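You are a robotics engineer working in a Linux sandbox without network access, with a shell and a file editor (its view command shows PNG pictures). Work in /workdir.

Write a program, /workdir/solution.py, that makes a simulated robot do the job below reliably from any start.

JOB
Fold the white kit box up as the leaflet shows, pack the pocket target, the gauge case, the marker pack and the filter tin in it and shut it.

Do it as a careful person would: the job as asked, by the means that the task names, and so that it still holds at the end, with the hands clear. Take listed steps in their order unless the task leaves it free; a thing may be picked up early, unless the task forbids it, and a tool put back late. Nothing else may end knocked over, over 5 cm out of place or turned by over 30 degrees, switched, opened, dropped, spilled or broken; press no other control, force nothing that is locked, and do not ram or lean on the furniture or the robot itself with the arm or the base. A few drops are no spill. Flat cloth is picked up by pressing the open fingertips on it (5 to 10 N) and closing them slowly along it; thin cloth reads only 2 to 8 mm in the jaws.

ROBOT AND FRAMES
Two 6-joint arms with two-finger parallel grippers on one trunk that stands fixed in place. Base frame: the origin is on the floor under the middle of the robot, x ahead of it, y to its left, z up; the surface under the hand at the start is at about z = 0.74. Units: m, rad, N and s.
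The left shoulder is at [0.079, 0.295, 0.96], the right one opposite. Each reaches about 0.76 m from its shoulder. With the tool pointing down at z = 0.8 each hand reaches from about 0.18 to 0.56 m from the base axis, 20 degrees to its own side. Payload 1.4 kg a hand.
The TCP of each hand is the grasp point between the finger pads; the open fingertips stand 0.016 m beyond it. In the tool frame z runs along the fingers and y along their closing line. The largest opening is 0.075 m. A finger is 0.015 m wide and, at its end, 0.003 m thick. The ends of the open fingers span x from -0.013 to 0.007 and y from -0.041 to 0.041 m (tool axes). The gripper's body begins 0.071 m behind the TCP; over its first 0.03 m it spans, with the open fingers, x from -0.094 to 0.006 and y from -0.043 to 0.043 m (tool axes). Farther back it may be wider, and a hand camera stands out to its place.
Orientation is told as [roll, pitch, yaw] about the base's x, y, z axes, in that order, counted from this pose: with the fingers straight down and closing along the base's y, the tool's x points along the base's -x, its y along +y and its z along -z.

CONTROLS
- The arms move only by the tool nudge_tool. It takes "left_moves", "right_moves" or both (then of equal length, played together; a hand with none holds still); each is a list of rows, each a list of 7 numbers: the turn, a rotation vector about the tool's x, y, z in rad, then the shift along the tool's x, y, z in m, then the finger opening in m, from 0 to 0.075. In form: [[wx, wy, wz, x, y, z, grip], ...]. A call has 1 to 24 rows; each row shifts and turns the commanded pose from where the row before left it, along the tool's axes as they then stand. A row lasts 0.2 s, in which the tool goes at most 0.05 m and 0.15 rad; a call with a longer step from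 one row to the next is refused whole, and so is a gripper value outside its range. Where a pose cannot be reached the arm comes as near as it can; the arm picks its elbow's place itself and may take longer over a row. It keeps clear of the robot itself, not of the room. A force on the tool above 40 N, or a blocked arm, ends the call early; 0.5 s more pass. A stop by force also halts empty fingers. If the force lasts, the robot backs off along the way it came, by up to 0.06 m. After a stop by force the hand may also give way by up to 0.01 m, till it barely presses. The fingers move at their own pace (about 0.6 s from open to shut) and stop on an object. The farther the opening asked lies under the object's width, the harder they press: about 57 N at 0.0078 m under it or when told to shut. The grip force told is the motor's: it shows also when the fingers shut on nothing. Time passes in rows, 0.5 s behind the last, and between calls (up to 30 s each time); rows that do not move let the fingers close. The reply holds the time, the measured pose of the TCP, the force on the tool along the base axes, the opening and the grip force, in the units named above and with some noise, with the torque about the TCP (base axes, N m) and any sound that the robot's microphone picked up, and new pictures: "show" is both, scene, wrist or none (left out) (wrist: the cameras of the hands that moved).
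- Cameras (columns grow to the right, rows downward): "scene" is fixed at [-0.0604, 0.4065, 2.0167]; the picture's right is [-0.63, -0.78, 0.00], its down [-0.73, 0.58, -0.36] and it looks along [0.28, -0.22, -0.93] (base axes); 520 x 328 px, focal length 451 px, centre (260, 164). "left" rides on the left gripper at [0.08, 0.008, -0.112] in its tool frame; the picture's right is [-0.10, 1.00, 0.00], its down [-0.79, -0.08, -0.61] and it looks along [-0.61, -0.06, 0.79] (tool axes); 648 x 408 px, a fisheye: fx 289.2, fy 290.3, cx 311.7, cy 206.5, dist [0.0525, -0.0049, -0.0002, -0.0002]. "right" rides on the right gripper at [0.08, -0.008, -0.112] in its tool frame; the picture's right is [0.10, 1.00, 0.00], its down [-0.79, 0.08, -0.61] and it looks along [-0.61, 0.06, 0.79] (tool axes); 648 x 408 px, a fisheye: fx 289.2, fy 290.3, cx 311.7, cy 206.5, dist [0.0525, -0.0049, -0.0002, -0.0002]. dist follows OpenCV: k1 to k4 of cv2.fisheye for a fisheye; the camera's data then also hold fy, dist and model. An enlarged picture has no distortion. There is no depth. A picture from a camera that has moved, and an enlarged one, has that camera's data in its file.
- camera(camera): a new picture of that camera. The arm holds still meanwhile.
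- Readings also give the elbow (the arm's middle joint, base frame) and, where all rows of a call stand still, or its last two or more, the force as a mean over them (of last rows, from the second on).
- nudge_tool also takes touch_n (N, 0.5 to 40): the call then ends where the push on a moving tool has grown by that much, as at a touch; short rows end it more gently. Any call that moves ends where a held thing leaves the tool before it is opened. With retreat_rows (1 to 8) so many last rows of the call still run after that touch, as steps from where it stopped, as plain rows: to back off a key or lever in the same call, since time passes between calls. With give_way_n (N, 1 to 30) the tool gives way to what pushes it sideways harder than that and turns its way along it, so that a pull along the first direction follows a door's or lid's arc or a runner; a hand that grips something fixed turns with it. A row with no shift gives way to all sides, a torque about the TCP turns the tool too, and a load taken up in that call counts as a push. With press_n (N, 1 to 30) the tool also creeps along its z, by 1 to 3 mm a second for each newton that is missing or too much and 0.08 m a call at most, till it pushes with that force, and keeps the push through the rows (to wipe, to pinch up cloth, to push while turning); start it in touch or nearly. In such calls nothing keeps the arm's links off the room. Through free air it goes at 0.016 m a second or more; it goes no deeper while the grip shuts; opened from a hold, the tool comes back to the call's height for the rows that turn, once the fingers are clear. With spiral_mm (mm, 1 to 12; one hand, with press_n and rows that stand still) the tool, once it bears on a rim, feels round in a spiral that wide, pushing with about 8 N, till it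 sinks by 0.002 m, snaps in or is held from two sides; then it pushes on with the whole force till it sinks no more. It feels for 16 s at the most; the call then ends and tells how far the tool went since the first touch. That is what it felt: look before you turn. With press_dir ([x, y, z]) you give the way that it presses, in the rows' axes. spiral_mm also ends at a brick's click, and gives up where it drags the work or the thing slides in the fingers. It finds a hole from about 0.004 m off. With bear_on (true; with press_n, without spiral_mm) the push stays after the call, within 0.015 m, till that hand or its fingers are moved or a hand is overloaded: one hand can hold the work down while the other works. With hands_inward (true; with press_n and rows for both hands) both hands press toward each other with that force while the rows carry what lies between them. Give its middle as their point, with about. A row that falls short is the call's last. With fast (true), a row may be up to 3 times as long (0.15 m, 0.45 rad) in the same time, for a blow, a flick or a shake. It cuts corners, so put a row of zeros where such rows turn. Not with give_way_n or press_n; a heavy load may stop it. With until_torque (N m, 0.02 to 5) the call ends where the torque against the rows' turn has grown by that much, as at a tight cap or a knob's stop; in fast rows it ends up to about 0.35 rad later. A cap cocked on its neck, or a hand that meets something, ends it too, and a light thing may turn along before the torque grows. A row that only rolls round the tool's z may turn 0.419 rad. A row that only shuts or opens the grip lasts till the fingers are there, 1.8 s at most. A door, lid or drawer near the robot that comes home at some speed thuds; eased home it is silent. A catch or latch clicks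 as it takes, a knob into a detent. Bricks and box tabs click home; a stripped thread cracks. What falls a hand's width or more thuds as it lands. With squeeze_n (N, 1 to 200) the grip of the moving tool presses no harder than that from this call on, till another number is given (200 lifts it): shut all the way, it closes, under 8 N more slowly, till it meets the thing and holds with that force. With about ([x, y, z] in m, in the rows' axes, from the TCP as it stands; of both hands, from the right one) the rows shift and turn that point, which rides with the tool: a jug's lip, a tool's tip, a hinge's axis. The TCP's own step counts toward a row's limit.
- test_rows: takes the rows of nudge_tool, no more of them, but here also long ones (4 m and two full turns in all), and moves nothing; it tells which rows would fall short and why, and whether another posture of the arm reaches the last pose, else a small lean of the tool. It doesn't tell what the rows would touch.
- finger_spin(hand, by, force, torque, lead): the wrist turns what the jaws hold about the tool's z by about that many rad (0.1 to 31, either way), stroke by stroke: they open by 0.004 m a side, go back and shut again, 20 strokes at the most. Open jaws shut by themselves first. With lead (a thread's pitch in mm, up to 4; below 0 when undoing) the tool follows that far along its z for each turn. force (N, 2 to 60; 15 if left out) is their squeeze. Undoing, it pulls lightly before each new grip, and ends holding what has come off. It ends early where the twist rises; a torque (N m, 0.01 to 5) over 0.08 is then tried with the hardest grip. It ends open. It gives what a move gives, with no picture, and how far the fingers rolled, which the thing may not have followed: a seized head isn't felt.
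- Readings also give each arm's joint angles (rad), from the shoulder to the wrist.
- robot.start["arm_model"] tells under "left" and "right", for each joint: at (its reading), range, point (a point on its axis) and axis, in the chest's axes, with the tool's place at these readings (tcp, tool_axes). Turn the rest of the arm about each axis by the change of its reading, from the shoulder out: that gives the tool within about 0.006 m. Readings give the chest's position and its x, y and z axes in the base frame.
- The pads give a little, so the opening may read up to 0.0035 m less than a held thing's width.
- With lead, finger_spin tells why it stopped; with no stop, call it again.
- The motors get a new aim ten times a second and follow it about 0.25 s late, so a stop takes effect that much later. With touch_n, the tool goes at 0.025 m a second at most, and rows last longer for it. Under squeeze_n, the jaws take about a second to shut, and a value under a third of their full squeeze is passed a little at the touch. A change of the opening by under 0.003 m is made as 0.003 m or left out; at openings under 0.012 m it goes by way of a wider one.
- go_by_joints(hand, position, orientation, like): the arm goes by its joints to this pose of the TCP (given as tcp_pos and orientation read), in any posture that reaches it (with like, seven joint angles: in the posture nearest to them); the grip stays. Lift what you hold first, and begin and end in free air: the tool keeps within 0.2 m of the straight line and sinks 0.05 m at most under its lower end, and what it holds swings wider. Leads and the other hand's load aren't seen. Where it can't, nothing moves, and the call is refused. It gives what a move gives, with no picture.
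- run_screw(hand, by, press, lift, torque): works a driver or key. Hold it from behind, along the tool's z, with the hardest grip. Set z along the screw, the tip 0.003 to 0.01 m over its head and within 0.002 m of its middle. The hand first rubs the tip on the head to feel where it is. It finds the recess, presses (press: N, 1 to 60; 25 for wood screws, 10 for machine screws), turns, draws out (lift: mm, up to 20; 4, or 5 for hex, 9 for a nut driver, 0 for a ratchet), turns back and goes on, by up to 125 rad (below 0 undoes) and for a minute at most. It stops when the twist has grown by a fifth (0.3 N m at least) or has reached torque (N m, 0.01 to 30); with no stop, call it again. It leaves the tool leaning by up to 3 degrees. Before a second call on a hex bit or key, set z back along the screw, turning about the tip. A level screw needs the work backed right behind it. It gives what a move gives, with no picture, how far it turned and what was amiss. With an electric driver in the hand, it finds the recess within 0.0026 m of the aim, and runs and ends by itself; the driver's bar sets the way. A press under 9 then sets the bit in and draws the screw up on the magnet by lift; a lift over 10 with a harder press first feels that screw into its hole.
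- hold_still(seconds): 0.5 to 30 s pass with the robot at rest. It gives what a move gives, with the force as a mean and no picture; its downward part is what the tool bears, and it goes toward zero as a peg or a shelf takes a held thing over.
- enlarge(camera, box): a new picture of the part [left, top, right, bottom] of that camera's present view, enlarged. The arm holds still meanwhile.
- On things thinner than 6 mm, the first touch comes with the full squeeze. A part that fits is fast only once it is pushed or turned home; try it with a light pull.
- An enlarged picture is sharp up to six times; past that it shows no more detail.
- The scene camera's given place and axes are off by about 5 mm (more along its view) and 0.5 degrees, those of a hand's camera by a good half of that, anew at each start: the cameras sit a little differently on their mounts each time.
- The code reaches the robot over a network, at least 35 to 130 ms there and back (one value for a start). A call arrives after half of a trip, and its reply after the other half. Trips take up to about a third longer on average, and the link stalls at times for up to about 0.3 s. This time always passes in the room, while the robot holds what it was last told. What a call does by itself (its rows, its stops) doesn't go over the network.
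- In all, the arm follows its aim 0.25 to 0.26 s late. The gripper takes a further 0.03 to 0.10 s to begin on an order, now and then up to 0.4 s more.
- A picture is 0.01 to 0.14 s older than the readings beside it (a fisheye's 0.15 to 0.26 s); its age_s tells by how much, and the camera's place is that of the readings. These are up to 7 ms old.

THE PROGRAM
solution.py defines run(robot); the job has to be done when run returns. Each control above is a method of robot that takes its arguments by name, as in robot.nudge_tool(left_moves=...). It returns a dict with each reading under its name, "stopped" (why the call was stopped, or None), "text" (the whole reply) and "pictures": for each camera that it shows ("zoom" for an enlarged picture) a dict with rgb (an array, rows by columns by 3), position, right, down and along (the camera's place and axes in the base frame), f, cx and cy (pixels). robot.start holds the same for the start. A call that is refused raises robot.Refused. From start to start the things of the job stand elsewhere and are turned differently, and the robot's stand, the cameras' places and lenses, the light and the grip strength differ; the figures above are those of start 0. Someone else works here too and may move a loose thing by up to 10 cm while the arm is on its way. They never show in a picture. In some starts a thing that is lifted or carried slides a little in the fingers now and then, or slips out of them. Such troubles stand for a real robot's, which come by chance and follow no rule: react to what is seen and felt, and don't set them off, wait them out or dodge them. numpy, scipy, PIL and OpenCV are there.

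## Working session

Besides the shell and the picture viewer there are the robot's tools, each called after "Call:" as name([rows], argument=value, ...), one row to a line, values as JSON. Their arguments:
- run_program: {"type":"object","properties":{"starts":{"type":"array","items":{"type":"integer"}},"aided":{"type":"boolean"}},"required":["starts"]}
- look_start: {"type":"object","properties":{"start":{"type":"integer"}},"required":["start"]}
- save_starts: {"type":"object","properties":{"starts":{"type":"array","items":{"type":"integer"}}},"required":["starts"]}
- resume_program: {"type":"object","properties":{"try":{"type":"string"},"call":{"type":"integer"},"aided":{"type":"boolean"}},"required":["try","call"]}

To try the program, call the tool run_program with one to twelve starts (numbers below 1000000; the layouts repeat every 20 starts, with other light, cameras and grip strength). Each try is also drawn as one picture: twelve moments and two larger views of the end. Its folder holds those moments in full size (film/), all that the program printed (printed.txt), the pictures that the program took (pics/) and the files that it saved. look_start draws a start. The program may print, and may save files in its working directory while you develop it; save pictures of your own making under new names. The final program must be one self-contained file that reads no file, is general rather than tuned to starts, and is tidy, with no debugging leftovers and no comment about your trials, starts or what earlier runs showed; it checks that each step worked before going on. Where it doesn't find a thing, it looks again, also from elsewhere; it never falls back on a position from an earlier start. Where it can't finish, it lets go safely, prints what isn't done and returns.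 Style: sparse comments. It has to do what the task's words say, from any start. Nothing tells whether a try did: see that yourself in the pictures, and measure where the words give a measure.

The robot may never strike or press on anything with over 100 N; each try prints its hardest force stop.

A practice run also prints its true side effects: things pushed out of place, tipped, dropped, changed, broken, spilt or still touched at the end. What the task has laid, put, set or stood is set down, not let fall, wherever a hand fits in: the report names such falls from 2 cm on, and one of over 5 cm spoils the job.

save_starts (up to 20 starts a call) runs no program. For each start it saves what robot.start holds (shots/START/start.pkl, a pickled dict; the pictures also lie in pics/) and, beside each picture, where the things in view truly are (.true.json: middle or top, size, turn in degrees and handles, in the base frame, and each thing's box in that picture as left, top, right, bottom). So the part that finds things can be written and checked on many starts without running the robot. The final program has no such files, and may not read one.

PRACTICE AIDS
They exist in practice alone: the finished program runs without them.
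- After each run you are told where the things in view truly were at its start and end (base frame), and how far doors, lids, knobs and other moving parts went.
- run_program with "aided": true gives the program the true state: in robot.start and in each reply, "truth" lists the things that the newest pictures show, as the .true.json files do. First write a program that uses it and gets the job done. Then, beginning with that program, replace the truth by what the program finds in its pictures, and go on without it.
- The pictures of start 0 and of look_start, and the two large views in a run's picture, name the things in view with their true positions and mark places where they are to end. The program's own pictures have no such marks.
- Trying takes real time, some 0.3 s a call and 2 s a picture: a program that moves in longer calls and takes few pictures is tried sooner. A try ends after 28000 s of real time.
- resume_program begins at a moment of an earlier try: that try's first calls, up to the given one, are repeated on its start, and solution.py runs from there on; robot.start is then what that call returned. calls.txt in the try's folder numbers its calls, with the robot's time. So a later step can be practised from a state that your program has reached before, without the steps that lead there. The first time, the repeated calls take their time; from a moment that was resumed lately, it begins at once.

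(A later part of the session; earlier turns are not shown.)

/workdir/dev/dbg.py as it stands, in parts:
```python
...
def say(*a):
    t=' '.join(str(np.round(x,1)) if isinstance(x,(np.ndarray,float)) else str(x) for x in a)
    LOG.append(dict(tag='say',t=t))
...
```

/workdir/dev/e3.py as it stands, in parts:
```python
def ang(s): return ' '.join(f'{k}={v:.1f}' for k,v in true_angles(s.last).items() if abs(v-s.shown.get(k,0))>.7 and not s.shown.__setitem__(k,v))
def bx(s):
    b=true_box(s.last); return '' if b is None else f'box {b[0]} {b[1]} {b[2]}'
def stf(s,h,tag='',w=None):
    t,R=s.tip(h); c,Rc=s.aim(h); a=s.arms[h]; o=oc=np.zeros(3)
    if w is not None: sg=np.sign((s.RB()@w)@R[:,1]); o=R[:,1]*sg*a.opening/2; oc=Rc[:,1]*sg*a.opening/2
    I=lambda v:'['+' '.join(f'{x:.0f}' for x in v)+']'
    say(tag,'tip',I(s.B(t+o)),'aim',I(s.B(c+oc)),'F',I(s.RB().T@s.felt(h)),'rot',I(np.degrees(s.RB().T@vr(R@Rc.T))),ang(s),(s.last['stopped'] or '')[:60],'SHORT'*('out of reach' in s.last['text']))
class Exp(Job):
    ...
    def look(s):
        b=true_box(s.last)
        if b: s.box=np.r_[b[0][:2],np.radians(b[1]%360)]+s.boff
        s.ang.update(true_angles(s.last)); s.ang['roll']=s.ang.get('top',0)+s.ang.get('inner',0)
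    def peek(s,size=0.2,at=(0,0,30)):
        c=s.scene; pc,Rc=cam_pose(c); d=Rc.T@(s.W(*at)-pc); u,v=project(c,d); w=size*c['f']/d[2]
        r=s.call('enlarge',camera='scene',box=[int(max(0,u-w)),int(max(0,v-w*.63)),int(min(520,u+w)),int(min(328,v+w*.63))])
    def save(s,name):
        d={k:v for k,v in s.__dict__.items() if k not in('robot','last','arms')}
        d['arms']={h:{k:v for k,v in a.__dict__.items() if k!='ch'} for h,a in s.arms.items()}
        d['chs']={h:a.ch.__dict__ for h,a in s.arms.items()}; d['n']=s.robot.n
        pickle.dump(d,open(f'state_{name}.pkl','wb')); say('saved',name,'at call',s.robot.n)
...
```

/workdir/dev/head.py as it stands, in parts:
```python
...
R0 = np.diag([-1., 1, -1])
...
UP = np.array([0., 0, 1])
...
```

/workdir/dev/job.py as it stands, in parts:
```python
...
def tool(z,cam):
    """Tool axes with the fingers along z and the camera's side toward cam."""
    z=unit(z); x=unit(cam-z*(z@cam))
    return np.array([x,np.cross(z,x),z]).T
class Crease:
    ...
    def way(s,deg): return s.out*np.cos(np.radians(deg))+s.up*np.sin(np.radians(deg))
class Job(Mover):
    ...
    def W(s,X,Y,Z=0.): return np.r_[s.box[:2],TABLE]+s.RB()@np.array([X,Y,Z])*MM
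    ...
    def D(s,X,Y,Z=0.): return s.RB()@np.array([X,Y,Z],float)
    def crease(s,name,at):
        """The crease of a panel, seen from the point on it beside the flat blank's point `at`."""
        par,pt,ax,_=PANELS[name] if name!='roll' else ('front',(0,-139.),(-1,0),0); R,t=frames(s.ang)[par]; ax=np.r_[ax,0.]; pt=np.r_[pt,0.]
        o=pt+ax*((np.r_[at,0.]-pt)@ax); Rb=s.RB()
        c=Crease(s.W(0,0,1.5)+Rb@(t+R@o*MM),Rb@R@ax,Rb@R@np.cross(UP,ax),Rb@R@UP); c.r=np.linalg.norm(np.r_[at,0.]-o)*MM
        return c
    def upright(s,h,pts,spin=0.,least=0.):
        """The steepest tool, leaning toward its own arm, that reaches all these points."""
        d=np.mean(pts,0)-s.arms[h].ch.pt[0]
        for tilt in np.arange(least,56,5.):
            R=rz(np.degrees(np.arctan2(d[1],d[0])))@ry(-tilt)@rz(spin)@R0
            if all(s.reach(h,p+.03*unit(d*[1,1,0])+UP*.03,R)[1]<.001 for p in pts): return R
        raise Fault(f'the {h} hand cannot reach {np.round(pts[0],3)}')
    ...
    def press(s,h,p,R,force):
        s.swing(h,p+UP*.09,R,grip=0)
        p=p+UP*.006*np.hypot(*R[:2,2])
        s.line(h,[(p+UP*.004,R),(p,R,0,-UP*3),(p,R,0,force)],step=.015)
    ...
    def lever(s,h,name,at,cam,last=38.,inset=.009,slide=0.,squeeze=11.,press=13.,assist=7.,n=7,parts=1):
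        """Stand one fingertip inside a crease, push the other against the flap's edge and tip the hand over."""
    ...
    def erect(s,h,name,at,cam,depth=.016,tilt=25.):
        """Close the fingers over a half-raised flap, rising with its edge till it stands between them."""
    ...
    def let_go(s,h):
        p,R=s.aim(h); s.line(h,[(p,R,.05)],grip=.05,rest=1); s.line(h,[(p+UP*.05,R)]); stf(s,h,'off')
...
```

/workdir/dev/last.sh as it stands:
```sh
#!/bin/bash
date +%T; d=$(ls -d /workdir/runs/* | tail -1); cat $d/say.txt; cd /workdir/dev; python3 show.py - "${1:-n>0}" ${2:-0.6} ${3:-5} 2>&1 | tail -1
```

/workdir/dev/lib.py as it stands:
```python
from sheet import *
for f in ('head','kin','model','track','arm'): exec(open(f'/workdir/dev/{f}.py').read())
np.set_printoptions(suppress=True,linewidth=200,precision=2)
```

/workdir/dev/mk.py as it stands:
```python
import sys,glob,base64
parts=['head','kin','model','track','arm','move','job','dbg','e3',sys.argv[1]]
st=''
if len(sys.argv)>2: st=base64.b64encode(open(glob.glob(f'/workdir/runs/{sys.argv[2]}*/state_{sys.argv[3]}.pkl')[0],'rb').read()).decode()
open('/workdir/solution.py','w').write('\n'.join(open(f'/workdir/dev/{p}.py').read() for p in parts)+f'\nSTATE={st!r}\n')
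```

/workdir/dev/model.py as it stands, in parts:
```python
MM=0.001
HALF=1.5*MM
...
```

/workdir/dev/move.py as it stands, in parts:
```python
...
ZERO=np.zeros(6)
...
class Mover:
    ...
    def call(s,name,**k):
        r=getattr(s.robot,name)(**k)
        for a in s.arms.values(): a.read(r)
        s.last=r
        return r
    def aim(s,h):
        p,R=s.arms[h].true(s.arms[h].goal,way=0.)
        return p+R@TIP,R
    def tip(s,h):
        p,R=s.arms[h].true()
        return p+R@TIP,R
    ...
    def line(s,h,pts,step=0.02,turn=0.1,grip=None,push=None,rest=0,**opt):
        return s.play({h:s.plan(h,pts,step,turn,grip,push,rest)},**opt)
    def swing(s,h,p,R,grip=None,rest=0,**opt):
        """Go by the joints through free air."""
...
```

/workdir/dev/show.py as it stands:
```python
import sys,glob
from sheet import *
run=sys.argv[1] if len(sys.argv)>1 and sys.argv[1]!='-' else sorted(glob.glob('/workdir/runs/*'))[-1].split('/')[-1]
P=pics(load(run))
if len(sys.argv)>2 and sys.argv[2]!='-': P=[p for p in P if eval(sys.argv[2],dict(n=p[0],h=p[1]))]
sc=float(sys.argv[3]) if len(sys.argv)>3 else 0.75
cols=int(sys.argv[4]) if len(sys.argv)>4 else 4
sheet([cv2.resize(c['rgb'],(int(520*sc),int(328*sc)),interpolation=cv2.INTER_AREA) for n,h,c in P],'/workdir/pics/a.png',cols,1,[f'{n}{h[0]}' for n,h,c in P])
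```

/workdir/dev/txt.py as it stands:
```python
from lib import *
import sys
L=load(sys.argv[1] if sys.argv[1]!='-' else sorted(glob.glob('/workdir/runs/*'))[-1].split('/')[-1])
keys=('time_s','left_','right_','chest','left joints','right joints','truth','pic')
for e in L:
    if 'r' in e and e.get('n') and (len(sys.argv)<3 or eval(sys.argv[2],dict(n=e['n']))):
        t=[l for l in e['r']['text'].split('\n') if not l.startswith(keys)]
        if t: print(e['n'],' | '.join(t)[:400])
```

Call:
resume_program(try="058_start13", call=178, aided=true)

```text
start 13: the program ran to its end; ended at 375 s after 12 calls; force stops 0; side effects: kit box flap is still touched; picture: runs/059_start13/film.png
truly, at the start (base frame, m): white kit box middle [0.402, 0.173, 0.741], turned 176.0 degrees; pocket target middle [0.343, -0.234, 0.752], turned -90.0 degrees; white kit box inside top [0.402, 0.171, 0.743], turned 176.0 degrees; gauge case middle [0.343, -0.31, 0.754], turned -90.0 degrees; marker pack middle [0.447, -0.234, 0.753], turned -90.0 degrees; filter tin middle [0.447, -0.31, 0.753], turned -90.0 degrees; kit goods tray middle [0.395, -0.272, 0.746], turned -90.0 degrees; white kit box lid flap middle [0.377, -0.144, 0.741], turned to 0.0 degrees (shut 90.0, open 0.0); white kit box right back ear middle [0.278, 0.072, 0.741], turned to 0.0 degrees (shut 90.0, open 0.0); white kit box right lid wing middle [0.28, -0.038, 0.741], turned to 0.0 degrees (shut 90.0, open 0.0); white kit box right side middle [0.287, 0.182, 0.741], turned to 0.0 degrees (shut 90.0, open 0.0); white kit box back wall middle [0.393, 0.062, 0.741], turned to -0.0 degrees (shut 90.0, open 0.0); white kit box lid middle [0.385, -0.043, 0.741], turned to 0.0 degrees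 (shut 90.0, open 0.0); white kit box left lid wing middle [0.49, -0.054, 0.741], turned to 0.0 degrees (shut 90.0, open 0.0); white kit box right front ear middle [0.296, 0.294, 0.741], turned to -0.0 degrees (shut 90.0, open 0.0); white kit box left back ear middle [0.509, 0.054, 0.741], turned to 0.0 degrees (shut 90.0, open 0.0)
truly, at the end (base frame, m): white kit box middle [0.356, 0.317, 0.742], turned 179.0 degrees; pocket target middle [0.343, -0.234, 0.752], turned -90.0 degrees; white kit box inside top [0.356, 0.315, 0.743], turned 179.0 degrees; gauge case middle [0.343, -0.31, 0.754], turned -90.0 degrees; marker pack middle [0.447, -0.234, 0.753], turned -90.0 degrees; filter tin middle [0.447, -0.31, 0.753], turned -90.0 degrees; white kit box lid flap middle [0.35, 0.0, 0.741], turned to -0.0 degrees (shut 90.0, open 0.0); white kit box lid middle [0.352, 0.101, 0.742], turned to -0.1 degrees (shut 90.0, open 0.0); white kit box right lid wing middle [0.247, 0.1, 0.742], turned to 0.4 degrees (shut 90.0, open 0.0); white kit box left lid wing middle [0.458, 0.096, 0.742], turned to 0.1 degrees (shut 90.0, open 0.0); white kit box back wall middle [0.354, 0.206, 0.742], turned to 0.0 degrees (shut 90.0, open 0.0); white kit box right back ear middle [0.286, 0.232, 0.769], turned to 82.4 degrees (shut 90.0, open 0.0); white kit box left back ear middle [0.423, 0.229, 0.769], turned to 81.5 degrees (shut 90.0, open 0.0); kit goods tray middle [0.395, -0.272, 0.746], turned -90.0 degrees; white kit box wall top middle [0.359, 0.434, 0.783], turned to 33.5 degrees (shut 90.0, open 0.0); white kit box inner wall middle [0.358, 0.412, 0.795], turned to 72.2 degrees (shut 90.0, open 0.0)
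truly, parts that move: white kit box lid flap turns from 90 (shut) to 0 (open) degrees: 0 at the start, -0.1 to 0.5 on the way, -0 at the end; white kit box right back ear turns from 90 (shut) to 0 (open) degrees: 0 at the start, 0 to 82.4 on the way, 82.4 at the end; white kit box right lid wing turns from 90 (shut) to 0 (open) degrees: 0 at the start, 0 to 0.4 on the way, 0.4 at the end; white kit box right side turns from 90 (shut) to 0 (open) degrees: 0 at the start, 0 to 87.9 on the way, 81.4 at the end; white kit box back wall turns from 90 (shut) to 0 (open) degrees: -0 at the start, -0 to -0 on the way, 0 at the end; white kit box lid turns from 90 (shut) to 0 (open) degrees: 0 at the start, -0.2 to 0 on the way, -0.1 at the end; white kit box left lid wing turns from 90 (shut) to 0 (open) degrees: 0 at the start, 0 to 0.1 on the way, 0.1 at the end; white kit box right front ear turns from 90 (shut) to 0 (open) degrees: -0 at the start, -0 to 94 on the way, 83.6 at the end
```

```bash
cd /workdir/dev && ./last.sh "n>0" 0.8 3 ; ./py txt.py -
```

```text
03:05:27

pry 0 0.0081 49.9 False box [0.356, 0.317, 0.742] 179.0 0 tip [0 -84 35] aim [0 -83 34] F [0 -0 -17] rot [-0 -0 0] top=56.2 inner=122.6  
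pry 6 0.0091 53.9 False box [0.356, 0.317, 0.741] 179.0 0 tip [0 -85 34] aim [0 -84 33] F [-0 -4 -13] rot [0 0 1] top=58.6 inner=120.8  
pry 12 0.0107 54.6 False box [0.356, 0.317, 0.741] 179.0 0 tip [0 -84 34] aim [0 -85 33] F [-1 -4 -10] rot [0 0 0] top=59.8 inner=119.6  
pry 18 0.0125 54.0 False box [0.356, 0.317, 0.741] 179.0 0 tip [1 -85 33] aim [0 -85 33] F [-1 -3 -9] rot [1 0 0]   
pry 24 0.0143 53.8 False box [0.356, 0.317, 0.741] 179.0 0 tip [1 -85 32] aim [0 -86 33] F [-1 -2 -7] rot [1 0 0]   
saved pry at call 185
back tip [0 -84 35] aim [0 -84 34] F [-0 0 -6] rot [-0 0 0] top=57.2 inner=121.9  
off tip [2 -80 83] aim [0 -84 84] F [-0 -1 1] rot [1 0 0] inner=72.2 top=33.5 front=51.8 fearR=83.6 fearL=81.0 sideR=81.4 sideL=81.8  
{'sideL': 81.8, 'fearL': 81.0, 'bearL': 81.7, 'front': 51.8, 'back': -0.0, 'top': 33.5, 'inner': 72.2, 'sideR': 81.4, 'fearR': 83.6, 'bearR': 82.7, 'wingR': 0.4, 'flap': -0.0, 'roll': 105.7, 'lid': -0.1, 'wingL': 0.1}
184 taken
185 3.56 times; it has an f, cx and cy of its own
190 3.56 times; it has an f, cx and cy of its own
```

```bash
cd /workdir/dev && cat > y9.py <<'EOF'
def main(s):
    h='left'; s.swing(h,np.r_[.3,.55,.95],R0); s.call('camera',camera='scene'); s.look(); a=s.arms[h]
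    for k in range(3):
        if s.ang['roll']>16: break
        s.lever(h,'roll',(-40,-187.1),s.D(1,0),last=48,parts=7); s.look(); say(s.ang['roll'],ang(s),bx(s))
    cam=s.D(1,0); c,r=s.erect(h,'roll',(-55,-187.1),cam,.016); s.save('up')
    p=s.W(80,-122,3); R=s.upright('right',[p],0,least=25); say('R',R[:,2]); s.press('right',p,R,-UP*20); stf(s,'right','hold')
    p,R=s.aim(h)
    for T in (0,3,6,9,12,15,18,21):
        s.look(); al=np.radians(s.ang['top']); t=s.tip(h)[0]
        s.line(h,[(t,R,0.,np.r_[UP*T+s.D(0,T*.3*np.sin(al)),c.ax*.3])],rest=3,loose=True); stf(s,h,f'T {T} {a.force}')
    s.line(h,[(s.tip(h)[0],R,0.,ZERO)],rest=1); s.let_go(h)
EOF
python3 mk.py y9 038 lev
```

```text
(no output)
```

Call:
resume_program(try="038_start13", call=69, aided=true)

```text
start 13: the program ran to its end; ended at 189 s after 38 calls; force stops 0; side effects: kit box inner is still touched; picture: runs/060_start13/film.png
truly, at the start (base frame, m): white kit box middle [0.402, 0.173, 0.741], turned 176.0 degrees; pocket target middle [0.343, -0.234, 0.752], turned -90.0 degrees; white kit box inside top [0.402, 0.171, 0.743], turned 176.0 degrees; gauge case middle [0.343, -0.31, 0.754], turned -90.0 degrees; marker pack middle [0.447, -0.234, 0.753], turned -90.0 degrees; filter tin middle [0.447, -0.31, 0.753], turned -90.0 degrees; kit goods tray middle [0.395, -0.272, 0.746], turned -90.0 degrees; white kit box lid flap middle [0.377, -0.144, 0.741], turned to 0.0 degrees (shut 90.0, open 0.0); white kit box right back ear middle [0.278, 0.072, 0.741], turned to 0.0 degrees (shut 90.0, open 0.0); white kit box right lid wing middle [0.28, -0.038, 0.741], turned to 0.0 degrees (shut 90.0, open 0.0); white kit box right side middle [0.287,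 0.182, 0.741], turned to 0.0 degrees (shut 90.0, open 0.0); white kit box back wall middle [0.393, 0.062, 0.741], turned to -0.0 degrees (shut 90.0, open 0.0); white kit box lid middle [0.385, -0.043, 0.741], turned to 0.0 degrees (shut 90.0, open 0.0); white kit box left lid wing middle [0.49, -0.054, 0.741], turned to 0.0 degrees (shut 90.0, open 0.0); white kit box right front ear middle [0.296, 0.294, 0.741], turned to -0.0 degrees (shut 90.0, open 0.0); white kit box left back ear middle [0.509, 0.054, 0.741], turned to 0.0 degrees (shut 90.0, open 0.0)
truly, at the end (base frame, m): white kit box middle [0.395, 0.168, 0.742], turned 170.0 degrees; pocket target middle [0.343, -0.236, 0.752], turned -90.0 degrees; white kit box inside top [0.395, 0.166, 0.743], turned 170.0 degrees; gauge case middle [0.343, -0.312, 0.754], turned -90.0 degrees; marker pack middle [0.447, -0.236, 0.753], turned -90.0 degrees; filter tin middle [0.447, -0.312, 0.753], turned -90.0 degrees; white kit box right front ear middle [0.303, 0.299, 0.748], turned to -0.0 degrees (shut 90.0, open 0.0); white kit box inner wall middle [0.421, 0.307, 0.766], turned to 85.2 degrees (shut 90.0, open 0.0); white kit box wall top middle [0.42, 0.304, 0.742], turned to 5.6 degrees (shut 90.0, open 0.0); white kit box left front ear middle [0.527, 0.258, 0.752], turned to 0.6 degrees (shut 90.0, open 0.0); white kit box front wall middle [0.415, 0.277, 0.742], turned to 0.0 degrees (shut 90.0, open 0.0); white kit box right side middle [0.283, 0.189, 0.749], turned to 17.0 degrees (shut 90.0, open 0.0); white kit box left side middle [0.507, 0.148, 0.752], turned to 24.5 degrees (shut 90.0, open 0.0); white kit box right back ear middle [0.263, 0.08, 0.749], turned to 0.1 degrees (shut 90.0, open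 0.0); white kit box back wall middle [0.376, 0.059, 0.742], turned to -0.0 degrees (shut 90.0, open 0.0); white kit box left back ear middle [0.487, 0.039, 0.752], turned to 0.0 degrees (shut 90.0, open 0.0)
truly, parts that move: white kit box lid flap turns from 90 (shut) to 0 (open) degrees: 0 at the start, 0 to 0 on the way, -0 at the end; white kit box right back ear turns from 90 (shut) to 0 (open) degrees: 0 at the start, 0 to 0.2 on the way, 0.1 at the end; white kit box right lid wing turns from 90 (shut) to 0 (open) degrees: 0 at the start, 0 to 0.2 on the way, 0.2 at the end; white kit box right side turns from 90 (shut) to 0 (open) degrees: 0 at the start, 0 to 17.1 on the way, 17 at the end; white kit box back wall turns from 90 (shut) to 0 (open) degrees: -0 at the start, -0 to 0.2 on the way, -0 at the end; white kit box lid turns from 90 (shut) to 0 (open) degrees: 0 at the start, 0 to 0.1 on the way, 0.1 at the end; white kit box left lid wing turns from 90 (shut) to 0 (open) degrees: 0 at the start, 0 to 0 on the way, 0 at the end; white kit box right front ear turns from 90 (shut) to 0 (open) degrees: -0 at the start, -0 to 0.1 on the way, -0 at the end
```

```bash
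cd /workdir/dev && ./last.sh "n>0" 0.8 3 ; ./py txt.py -
```

```text
03:10:25
lever roll 5.4 open 51.2 56.9 50.7 56.7 grip 10.0 7.8 [ 0.8  6.7 13.5] inner=10.9 top=0.4 front=-0.1
lever roll 5.4 open 51.2 56.9 50.7 56.4 grip 10.0 7.2 [ 3.   6.2 12.9] inner=15.2 top=1.7
lever roll 5.4 open 51.2 56.9 47.1 56.0 grip 10.0 3.5 [ 4.1  5.9 11. ] inner=18.2 top=3.2
lever roll 5.4 open 51.2 56.9 46.3 55.5 grip 10.0 11.3 [-3.5  6.1 14.4] inner=23.9
lever roll 5.4 open 51.2 56.9 46.0 54.9 grip 10.0 10.6 [ 0.3  6.  11.9] inner=26.4 top=5.3
lever roll 5.4 open 51.2 56.9 45.8 54.3 grip 10.0 10.0 [-2.6  6.1 14. ] inner=30.1 top=7.0
lever roll 5.4 open 51.2 56.9 45.8 53.6 grip 10.0 8.1 [-1.7  5.7 12.3] inner=35.1
12.1 inner=13.4 top=-1.3 front=-0.9 fearL=0.8 box [0.4, 0.15, 0.742] 173.0 0
lever roll 12.1 open 49.1 55.9 49.1 55.6 grip 8.5 8.3 [ 3.7  6.6 12. ] inner=17.5 top=-0.1 front=-0.1
lever roll 12.1 open 49.1 55.9 48.9 55.3 grip 8.5 7.8 [ 2.4  7.  12.5] inner=21.7
lever roll 12.1 open 49.1 55.9 45.0 54.9 grip 8.5 12.5 [ 2.1  5.2 11.2] inner=26.3 top=0.7
lever roll 12.1 open 49.1 55.9 44.5 54.5 grip 8.5 8.7 [2.9 6.2 8.6] inner=29.8
lever roll 12.1 open 49.1 55.9 44.2 54.0 grip 8.5 7.9 [-1.6  5.4 15. ] inner=34.5
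lever roll 12.1 open 49.1 55.9 44.2 53.5 grip 8.5 8.3 [ 0.5  5.1 12.3] inner=38.1 top=2.0
lever roll 12.1 open 49.1 55.9 44.2 52.9 grip 8.5 7.9 [-1.2  6.3 11.4] inner=40.9 top=3.5
51.5 inner=50.2 top=1.3 box [0.396, 0.164, 0.742] 170.0 0
at 86.5 tip [-54 -160 25] aim [-55 -160 25] F [-0 -0 0] rot [0 -0 -0]   
   loose 3 6
in 0.0075 3.5 tip [-55 -155 29] aim [-55 -160 24] F [0 -1 -6] rot [1 -0 0] inner=68.4 top=2.5  
up 0.0021 tip [-55 -145 31] aim [-55 -139 34] F [-0 0 -0] rot [-1 0 0] inner=85.3 top=5.3  
saved up at call 104
R [ 0.3  0.7 -0.6]
resync right [ 0.1 -0.   0. ] [ 3.  -0.9  2.2]
.004,R),(p,R,0,-UP*3),(p,R,0,force)],step=.015)
    ~~~~~~^^^^^^^^^^^^^^^^^^^^^^^^^^^^^^^^^^^^^^^^^^^^^^^^^^^^^^^^^
  File "solution.py", line 354, in line
    return s.play({h:s.plan(h,pts,step,turn,grip,push,rest)},**opt)
           ~~~~~~^^^^^^^^^^^^^^^^^^^^^^^^^^^^^^^^^^^^^^^^^^^^^^^^^^
  File "solution.py", line 339, in play
    else: raise Fault(why)
          ^^^^^^^^^^^^^^^^
<run_path>.Fault: stopped in row 11 (right hand): the arm was blocked; the commanded pose is now the measured one

71 taken
102 stopped in row 4 (left hand): the held thing left the tool; the commanded pose is now the measured one
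107 stops so far: 1 | stopped in row 11 (right hand): the arm was blocked; the commanded pose is now the measured one
```

```bash
cd /workdir/dev && cat > y9.py <<'EOF'
def main(s):
    h='left'; s.look(); a=s.arms[h]; cam=s.D(1,0); ax=s.D(-1,0); say(ang(s)); X=0
    R=tool(-UP,cam)
    for g,Z,V,sq in ((.032,34,10,200),(.028,26,12,200),(.026,18,14,200),(.024,12,14,200),(.022,9,12,200),(.017,9,10,200),(.012,9,10,200),(.008,8,12,200),(0.,8,12,200),(0,6,25,200)):
        s.line(h,[(s.W(X,-88+max(g/MM,9.8)/2,Z),R,g,-UP*V)],step=.003,rest=3,loose=True,squeeze_n=sq); stf(s,h,f'clamp {a.opening:.4f} {s.last[h+"_grasp_force"]} {"click" in s.last["text"]}')
    s.call('camera',camera='left'); s.peek(); s.save('clamp')
    s.line(h,[(s.tip(h)[0],R,0.,-UP*3)],rest=1,loose=True)
    s.let_go(h); s.look(); say(s.ang)
    s.swing(h,np.r_[.25,.62,.95],R0); s.peek()
EOF
python3 mk.py y9 058 down
```

```text
(no output)
```

Call:
resume_program(try="058_start13", call=171, aided=true)

```text
start 13: the program ran to its end; ended at 359 s after 6 calls; force stops 1, the hardest at 40 N; side effects: kit box front is still touched; kit box roll is still touched; kit box inner is still touched; picture: runs/061_start13/film.png
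truly, at the start (base frame, m): white kit box middle [0.402, 0.173, 0.741], turned 176.0 degrees; pocket target middle [0.343, -0.234, 0.752], turned -90.0 degrees; white kit box inside top [0.402, 0.171, 0.743], turned 176.0 degrees; gauge case middle [0.343, -0.31, 0.754], turned -90.0 degrees; marker pack middle [0.447, -0.234, 0.753], turned -90.0 degrees; filter tin middle [0.447, -0.31, 0.753], turned -90.0 degrees; kit goods tray middle [0.395, -0.272, 0.746], turned -90.0 degrees; white kit box lid flap middle [0.377, -0.144, 0.741], turned to 0.0 degrees (shut 90.0, open 0.0); white kit box right back ear middle [0.278, 0.072, 0.741], turned to 0.0 degrees (shut 90.0, open 0.0); white kit box right lid wing middle [0.28, -0.038, 0.741], turned to 0.0 degrees (shut 90.0, open 0.0); white kit box right side middle [0.287, 0.182, 0.741], turned to 0.0 degrees (shut 90.0, open 0.0); white kit box back wall middle [0.393, 0.062, 0.741], turned to -0.0 degrees (shut 90.0, open 0.0); white kit box lid middle [0.385, -0.043, 0.741], turned to 0.0 degrees (shut 90.0, open 0.0); white kit box left lid wing middle [0.49, -0.054, 0.741], turned to 0.0 degrees (shut 90.0, open 0.0); white kit box right front ear middle [0.296, 0.294, 0.741], turned to -0.0 degrees (shut 90.0, open 0.0); white kit box left back ear middle [0.509, 0.054, 0.741], turned to 0.0 degrees (shut 90.0, open 0.0)
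truly, at the end (base frame, m): white kit box middle [0.353, 0.316, 0.742], turned 180.0 degrees; pocket target middle [0.343, -0.234, 0.752], turned -90.0 degrees; white kit box inside top [0.353, 0.314, 0.744], turned 180.0 degrees; gauge case middle [0.343, -0.31, 0.754], turned -90.0 degrees; marker pack middle [0.447, -0.234, 0.753], turned -90.0 degrees; filter tin middle [0.447, -0.31, 0.753], turned -90.0 degrees; white kit box wall top middle [0.353, 0.402, 0.794], turned to 10.5 degrees (shut 90.0, open 0.0); white kit box lid flap middle [0.351, -0.001, 0.742], turned to 0.0 degrees (shut 90.0, open 0.0); white kit box inner wall middle [0.353, 0.382, 0.784], turned to 115.4 degrees (shut 90.0, open 0.0); white kit box front wall middle [0.353, 0.402, 0.767], turned to 90.0 degrees (shut 90.0, open 0.0); white kit box right front ear middle [0.288, 0.399, 0.77], turned to 90.0 degrees (shut 90.0, open 0.0); white kit box left front ear middle [0.418, 0.399, 0.77], turned to 90.0 degrees (shut 90.0, open 0.0); white kit box lid middle [0.351, 0.1, 0.741], turned to -0.0 degrees (shut 90.0, open 0.0); white kit box right side middle [0.258, 0.316, 0.766], turned to 83.3 degrees (shut 90.0, open 0.0); white kit box left side middle [0.447, 0.315, 0.766], turned to 83.5 degrees (shut 90.0, open 0.0); white kit box right lid wing middle [0.246, 0.097, 0.742], turned to 0.4 degrees (shut 90.0, open 0.0)
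truly, parts that move: white kit box lid flap turns from 90 (shut) to 0 (open) degrees: 0 at the start, -0.1 to 1.5 on the way, 0 at the end; white kit box right back ear turns from 90 (shut) to 0 (open) degrees: 0 at the start, 0 to 0 on the way, 0 at the end; white kit box right lid wing turns from 90 (shut) to 0 (open) degrees: 0 at the start, 0 to 0.4 on the way, 0.4 at the end; white kit box right side turns from 90 (shut) to 0 (open) degrees: 0 at the start, 0 to 83.3 on the way, 83.3 at the end; white kit box back wall turns from 90 (shut) to 0 (open) degrees: -0 at the start, -0 to -0 on the way, 0 at the end; white kit box lid turns from 90 (shut) to 0 (open) degrees: 0 at the start, -0.7 to 0 on the way, -0 at the end; white kit box left lid wing turns from 90 (shut) to 0 (open) degrees: 0 at the start, 0 to 0.1 on the way, 0.1 at the end; white kit box right front ear turns from 90 (shut) to 0 (open) degrees: -0 at the start, -0 to 94 on the way, 90 at the end
```

```bash
cd /workdir/dev && ./last.sh "n>0" 0.8 3 ; ./py txt.py -
```

```text
03:12:32

clamp 0.0330 5.6 False tip [1 -71 50] aim [0 -72 34] F [-0 -1 -19] rot [1 0 0] inner=96.9 top=5.9 fearR=92.2 fearL=104.5 sideL=83.5  
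clamp 0.0286 3.1 False tip [1 -76 47] aim [0 -74 26] F [-1 -0 -24] rot [-0 -0 0] top=8.0 inner=101.9 front=89.0 fearR=89.4 fearL=89.5 sideR=81.0  
clamp 0.0263 3.6 False tip [3 -77 44] aim [0 -75 18] F [-1 -1 -30] rot [-1 -1 0] top=8.8 inner=104.0 flap=1.0  
clamp 0.0239 4.4 False tip [4 -78 43] aim [0 -76 12] F [-1 -1 -32] rot [-1 -1 0] inner=106.4 sideR=82.0  
clamp 0.0221 5.0 False tip [3 -80 43] aim [0 -77 9] F [-1 -1 -33] rot [-1 -1 0] inner=108.5  
^^^^^^^^^^^^^^^^^^^^^^^^^^^^^^^^^^^^^^^^^^^^^^^^^^^
  File "solution.py", line 354, in line
    return s.play({h:s.plan(h,pts,step,turn,grip,push,rest)},**opt)
           ~~~~~~^^^^^^^^^^^^^^^^^^^^^^^^^^^^^^^^^^^^^^^^^^^^^^^^^^
  File "solution.py", line 339, in play
    else: raise Fault(why)
          ^^^^^^^^^^^^^^^^
<run_path>.Fault: stopped in row 2 (left hand): the force on the tool passed its limit at 40 N (the readings are from after the stop); the commanded pose is now the measured one

ValueError: max() iterable argument is empty
177 stops so far: 1, the hardest at 40 N | stopped in row 2 (left hand): the force on the tool passed its limit at 40 N (the readings are from after the stop); the commanded pose is now the measured one
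```

```bash
cd /workdir/dev && cat >> job.py <<'EOF'
    def crush(s,h,name,at,cam,loads=(20,26,30,30,30)):
        """Set the fingertips on a standing flap's edge, draw it over and press it down."""
        c=s.crease(name,at); R=tool(-UP,cam); a=s.arms[h]; first=s.ang[name]
        def pose(deg,V,dz=0.,k=1.):
            t=np.radians(deg); E=c.o+c.r*c.way(deg)+UP*(HALF*abs(np.cos(t))+dz)+c.out*.001*np.clip((deg-90)/60,0,1)
            M=min(.3,.005*(deg-first))*k; H=np.clip((M+V*c.r*np.cos(t))/(c.r*np.sin(t)),0,.6*V)
            return E,R,0.,-UP*V-c.out*H
        s.swing(h,*pose(first,0,.04)[:2],grip=0.)
        s.line(h,[pose(first,0,.004)],rest=1); stf(s,h,'at')
        s.line(h,[pose(first,2),pose(first+3,5)],rest=1); stf(s,h,'on')
        s.line(h,[pose(t,np.interp(t,(90,120,140),(6,8,12))) for t in np.linspace(first+3,140,9)[1:]],step=.005,rest=2); stf(s,h,f'over {bx(s)}')
        for V in loads:
            deg=np.degrees(np.arctan2((s.tip(h)[0]-c.o)@UP-HALF,0)) if 0 else 180-np.degrees(np.arcsin(((s.tip(h)[0]-c.o)@UP-.0013)/c.r))
            s.line(h,[pose(deg+1,V)],step=.005,rest=10); stf(s,h,f'V {V} {deg:.0f} {a.force}')
        s.line(h,[pose(t,V,k=k) for t,V,k in ((deg,12,1),(140,7,.7),(120,5,.4),(100,3,.1),(92,0,0))],step=.006)
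        p,R=s.aim(h); s.line(h,[(p+UP*.04,R)]); stf(s,h,f'off {bx(s)}')
EOF
cat > y9.py <<'EOF'
def main(s):
    h='left'; s.look(); say(s.ang,bx(s))
    for g in (('sideL',(-139,-10)),('sideR',(139,-10))):
        s.crush(h,*g,s.D(1,0)); s.look()
    s.save('sides')
    s.swing('left',np.r_[.25,.55,.95],R0); s.peek()
EOF
python3 mk.py y9 056 sides
```

```text
(no output)
```

Call:
resume_program(try="056_start13", call=95, aided=true)

```text
start 13: the program ran to its end; ended at 263 s after 25 calls; force stops 0; side effects: none; picture: runs/062_start13/film.png
truly, at the start (base frame, m): white kit box middle [0.402, 0.173, 0.741], turned 176.0 degrees; pocket target middle [0.343, -0.234, 0.752], turned -90.0 degrees; white kit box inside top [0.402, 0.171, 0.743], turned 176.0 degrees; gauge case middle [0.343, -0.31, 0.754], turned -90.0 degrees; marker pack middle [0.447, -0.234, 0.753], turned -90.0 degrees; filter tin middle [0.447, -0.31, 0.753], turned -90.0 degrees; kit goods tray middle [0.395, -0.272, 0.746], turned -90.0 degrees; white kit box lid flap middle [0.377, -0.144, 0.741], turned to 0.0 degrees (shut 90.0, open 0.0); white kit box right back ear middle [0.278, 0.072, 0.741], turned to 0.0 degrees (shut 90.0, open 0.0); white kit box right lid wing middle [0.28, -0.038, 0.741], turned to 0.0 degrees (shut 90.0, open 0.0); white kit box right side middle [0.287, 0.182, 0.741], turned to 0.0 degrees (shut 90.0, open 0.0); white kit box back wall middle [0.393, 0.062, 0.741], turned to -0.0 degrees (shut 90.0, open 0.0); white kit box lid middle [0.385, -0.043, 0.741], turned to 0.0 degrees (shut 90.0, open 0.0); white kit box left lid wing middle [0.49, -0.054, 0.741], turned to 0.0 degrees (shut 90.0, open 0.0); white kit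 box right front ear middle [0.296, 0.294, 0.741], turned to -0.0 degrees (shut 90.0, open 0.0); white kit box left back ear middle [0.509, 0.054, 0.741], turned to 0.0 degrees (shut 90.0, open 0.0)
truly, at the end (base frame, m): white kit box middle [0.361, 0.321, 0.741], turned 178.0 degrees; pocket target middle [0.343, -0.234, 0.752], turned -90.0 degrees; white kit box inside top [0.361, 0.319, 0.743], turned 178.0 degrees; gauge case middle [0.343, -0.31, 0.754], turned -90.0 degrees; marker pack middle [0.447, -0.234, 0.753], turned -90.0 degrees; filter tin middle [0.447, -0.31, 0.753], turned -90.0 degrees; white kit box right front ear middle [0.256, 0.428, 0.768], turned to -44.5 degrees (shut 90.0, open 0.0); kit goods tray middle [0.395, -0.272, 0.746], turned -90.0 degrees; white kit box inner wall middle [0.367, 0.485, 0.744], turned to 7.0 degrees (shut 90.0, open 0.0); white kit box wall top middle [0.366, 0.459, 0.742], turned to -1.0 degrees (shut 90.0, open 0.0); white kit box front wall middle [0.365, 0.431, 0.742], turned to 0.2 degrees (shut 90.0, open 0.0); white kit box right side middle [0.273, 0.324, 0.765], turned to 97.6 degrees (shut 90.0, open 0.0); white kit box left front ear middle [0.473, 0.421, 0.768], turned to -44.1 degrees (shut 90.0, open 0.0); white kit box left side middle [0.449, 0.317, 0.765], turned to 97.2 degrees (shut 90.0, open 0.0); white kit box lid flap middle [0.35, 0.003, 0.741], turned to 0.0 degrees (shut 90.0, open 0.0); white kit box right back ear middle [0.25, 0.222, 0.768], turned to -44.6 degrees (shut 90.0, open 0.0)
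truly, parts that move: white kit box lid flap turns from 90 (shut) to 0 (open) degrees: 0 at the start, 0 to 0 on the way, 0 at the end; white kit box right back ear turns from 90 (shut) to 0 (open) degrees: 0 at the start, -78.8 to 0.2 on the way, -44.6 at the end; white kit box right lid wing turns from 90 (shut) to 0 (open) degrees: 0 at the start, 0 to 0.4 on the way, 0.4 at the end; white kit box right side turns from 90 (shut) to 0 (open) degrees: 0 at the start, 0 to 163.5 on the way, 97.6 at the end; white kit box back wall turns from 90 (shut) to 0 (open) degrees: -0 at the start, -0 to 0.2 on the way, 0.1 at the end; white kit box lid turns from 90 (shut) to 0 (open) degrees: 0 at the start, 0 to 0 on the way, 0 at the end; white kit box left lid wing turns from 90 (shut) to 0 (open) degrees: 0 at the start, 0 to 0.1 on the way, 0.1 at the end; white kit box right front ear turns from 90 (shut) to 0 (open) degrees: -0 at the start, -78.8 to 0.1 on the way, -44.5 at the end
```

```bash
cd /workdir/dev && ./last.sh "n>0" 0.8 3 ; ./py txt.py -
```

```text
03:15:57
{'sideL': 79.1, 'fearL': -1.0, 'bearL': -1.0, 'front': 0.1, 'back': 0.0, 'top': -1.1, 'inner': 7.0, 'sideR': 80.5, 'fearR': -1.1, 'bearR': -1.1, 'wingR': 0.2, 'flap': 0.0, 'roll': 5.9} box [0.361, 0.32, 0.742] 178.0 0
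resync left [-0.2 -0.6  2.6] [ 0.5 -0.  -0.4]
at tip [-100 -8 51] aim [-100 -10 52] F [-0 -0 1] rot [0 -0 0]   
on tip [-100 -9 50] aim [-98 -10 49] F [1 -0 -6] rot [0 0 -0] sideL=78.2  
over box [0.361, 0.32, 0.741] 178.0 0 tip [-54 -8 34] aim [-56 -10 33] F [-0 -0 -12] rot [0 -0 -0] sideL=140.0 fearL=-7.2 bearL=-7.3  
V 20 139 [-1.  -0.5 14.2] tip [-51 -8 30] aim [-56 -10 33] F [-0 -0 -17] rot [0 -1 -0] sideL=144.9 fearL=-18.3 bearL=-18.6  
V 26 145 [-0.3  0.3 19.9] tip [-48 -8 26] aim [-53 -10 29] F [-0 -0 -23] rot [0 -1 -0] sideL=150.3 fearL=-33.3 bearL=-33.7  
V 30 151 [ 0.8 -0.3 25.7] tip [-44 -8 16] aim [-51 -10 25] F [0 0 -26] rot [0 -2 -0] sideL=162.3 fearL=-73.8 bearL=-74.0  
V 30 164 [ 1.  -0.4 31.8] tip [-41 -8 13] aim [-47 -10 16] F [0 0 -31] rot [0 -2 -0] sideL=163.4 fearL=-78.8 bearL=-78.8  
V 30 167 [ 1.1 -1.5 32.2] tip [-39 -8 11] aim [-46 -10 13] F [0 0 -32] rot [0 -2 -0]   
off box [0.361, 0.32, 0.741] 178.0 0 tip [-88 -7 87] aim [-90 -10 89] F [-0 -1 1] rot [1 -0 0] sideL=97.3 fearL=-44.1 bearL=-44.2  
at tip [99 -9 52] aim [99 -10 53] F [0 -0 1] rot [-0 0 -0]   
on tip [100 -9 49] aim [97 -10 49] F [-1 -0 -5] rot [-0 -0 -0] sideR=79.3  
over box [0.361, 0.321, 0.741] 178.0 0 tip [53 -10 33] aim [56 -10 33] F [0 -0 -10] rot [0 1 0] sideR=141.1 fearR=-8.6 bearR=-8.7  
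V 20 141 [-0.7  0.2 16.3] tip [50 -10 28] aim [55 -10 32] F [0 -0 -16] rot [-0 1 0] sideR=147.6 fearR=-25.0 bearR=-25.3  
V 26 148 [-0.9 -1.2 21.1] tip [47 -10 23] aim [52 -10 28] F [0 -0 -22] rot [-0 1 0] sideR=154.8 fearR=-48.7 bearR=-49.1  
V 30 155 [-2.   0.5 25.4] tip [45 -10 16] aim [49 -10 22] F [0 -0 -25] rot [-0 1 0] sideR=163.0 fearR=-78.8 bearR=-78.8  
V 30 164 [-2.3 -0.6 29.8] tip [46 -10 14] aim [47 -10 16] F [-0 -0 -28] rot [0 0 0]   
V 30 166 [-3.2 -0.9 32. ] tip [46 -10 13] aim [46 -10 14] F [0 -0 -30] rot [0 0 -0]   
off box [0.361, 0.321, 0.741] 178.0 0 tip [91 -9 90] aim [90 -10 89] F [-0 -0 -1] rot [0 -0 -0] sideR=97.6 fearR=-44.5 bearR=-44.6  
saved sides at call 118
120 3.56 times; it has an f, cx and cy of its own
```

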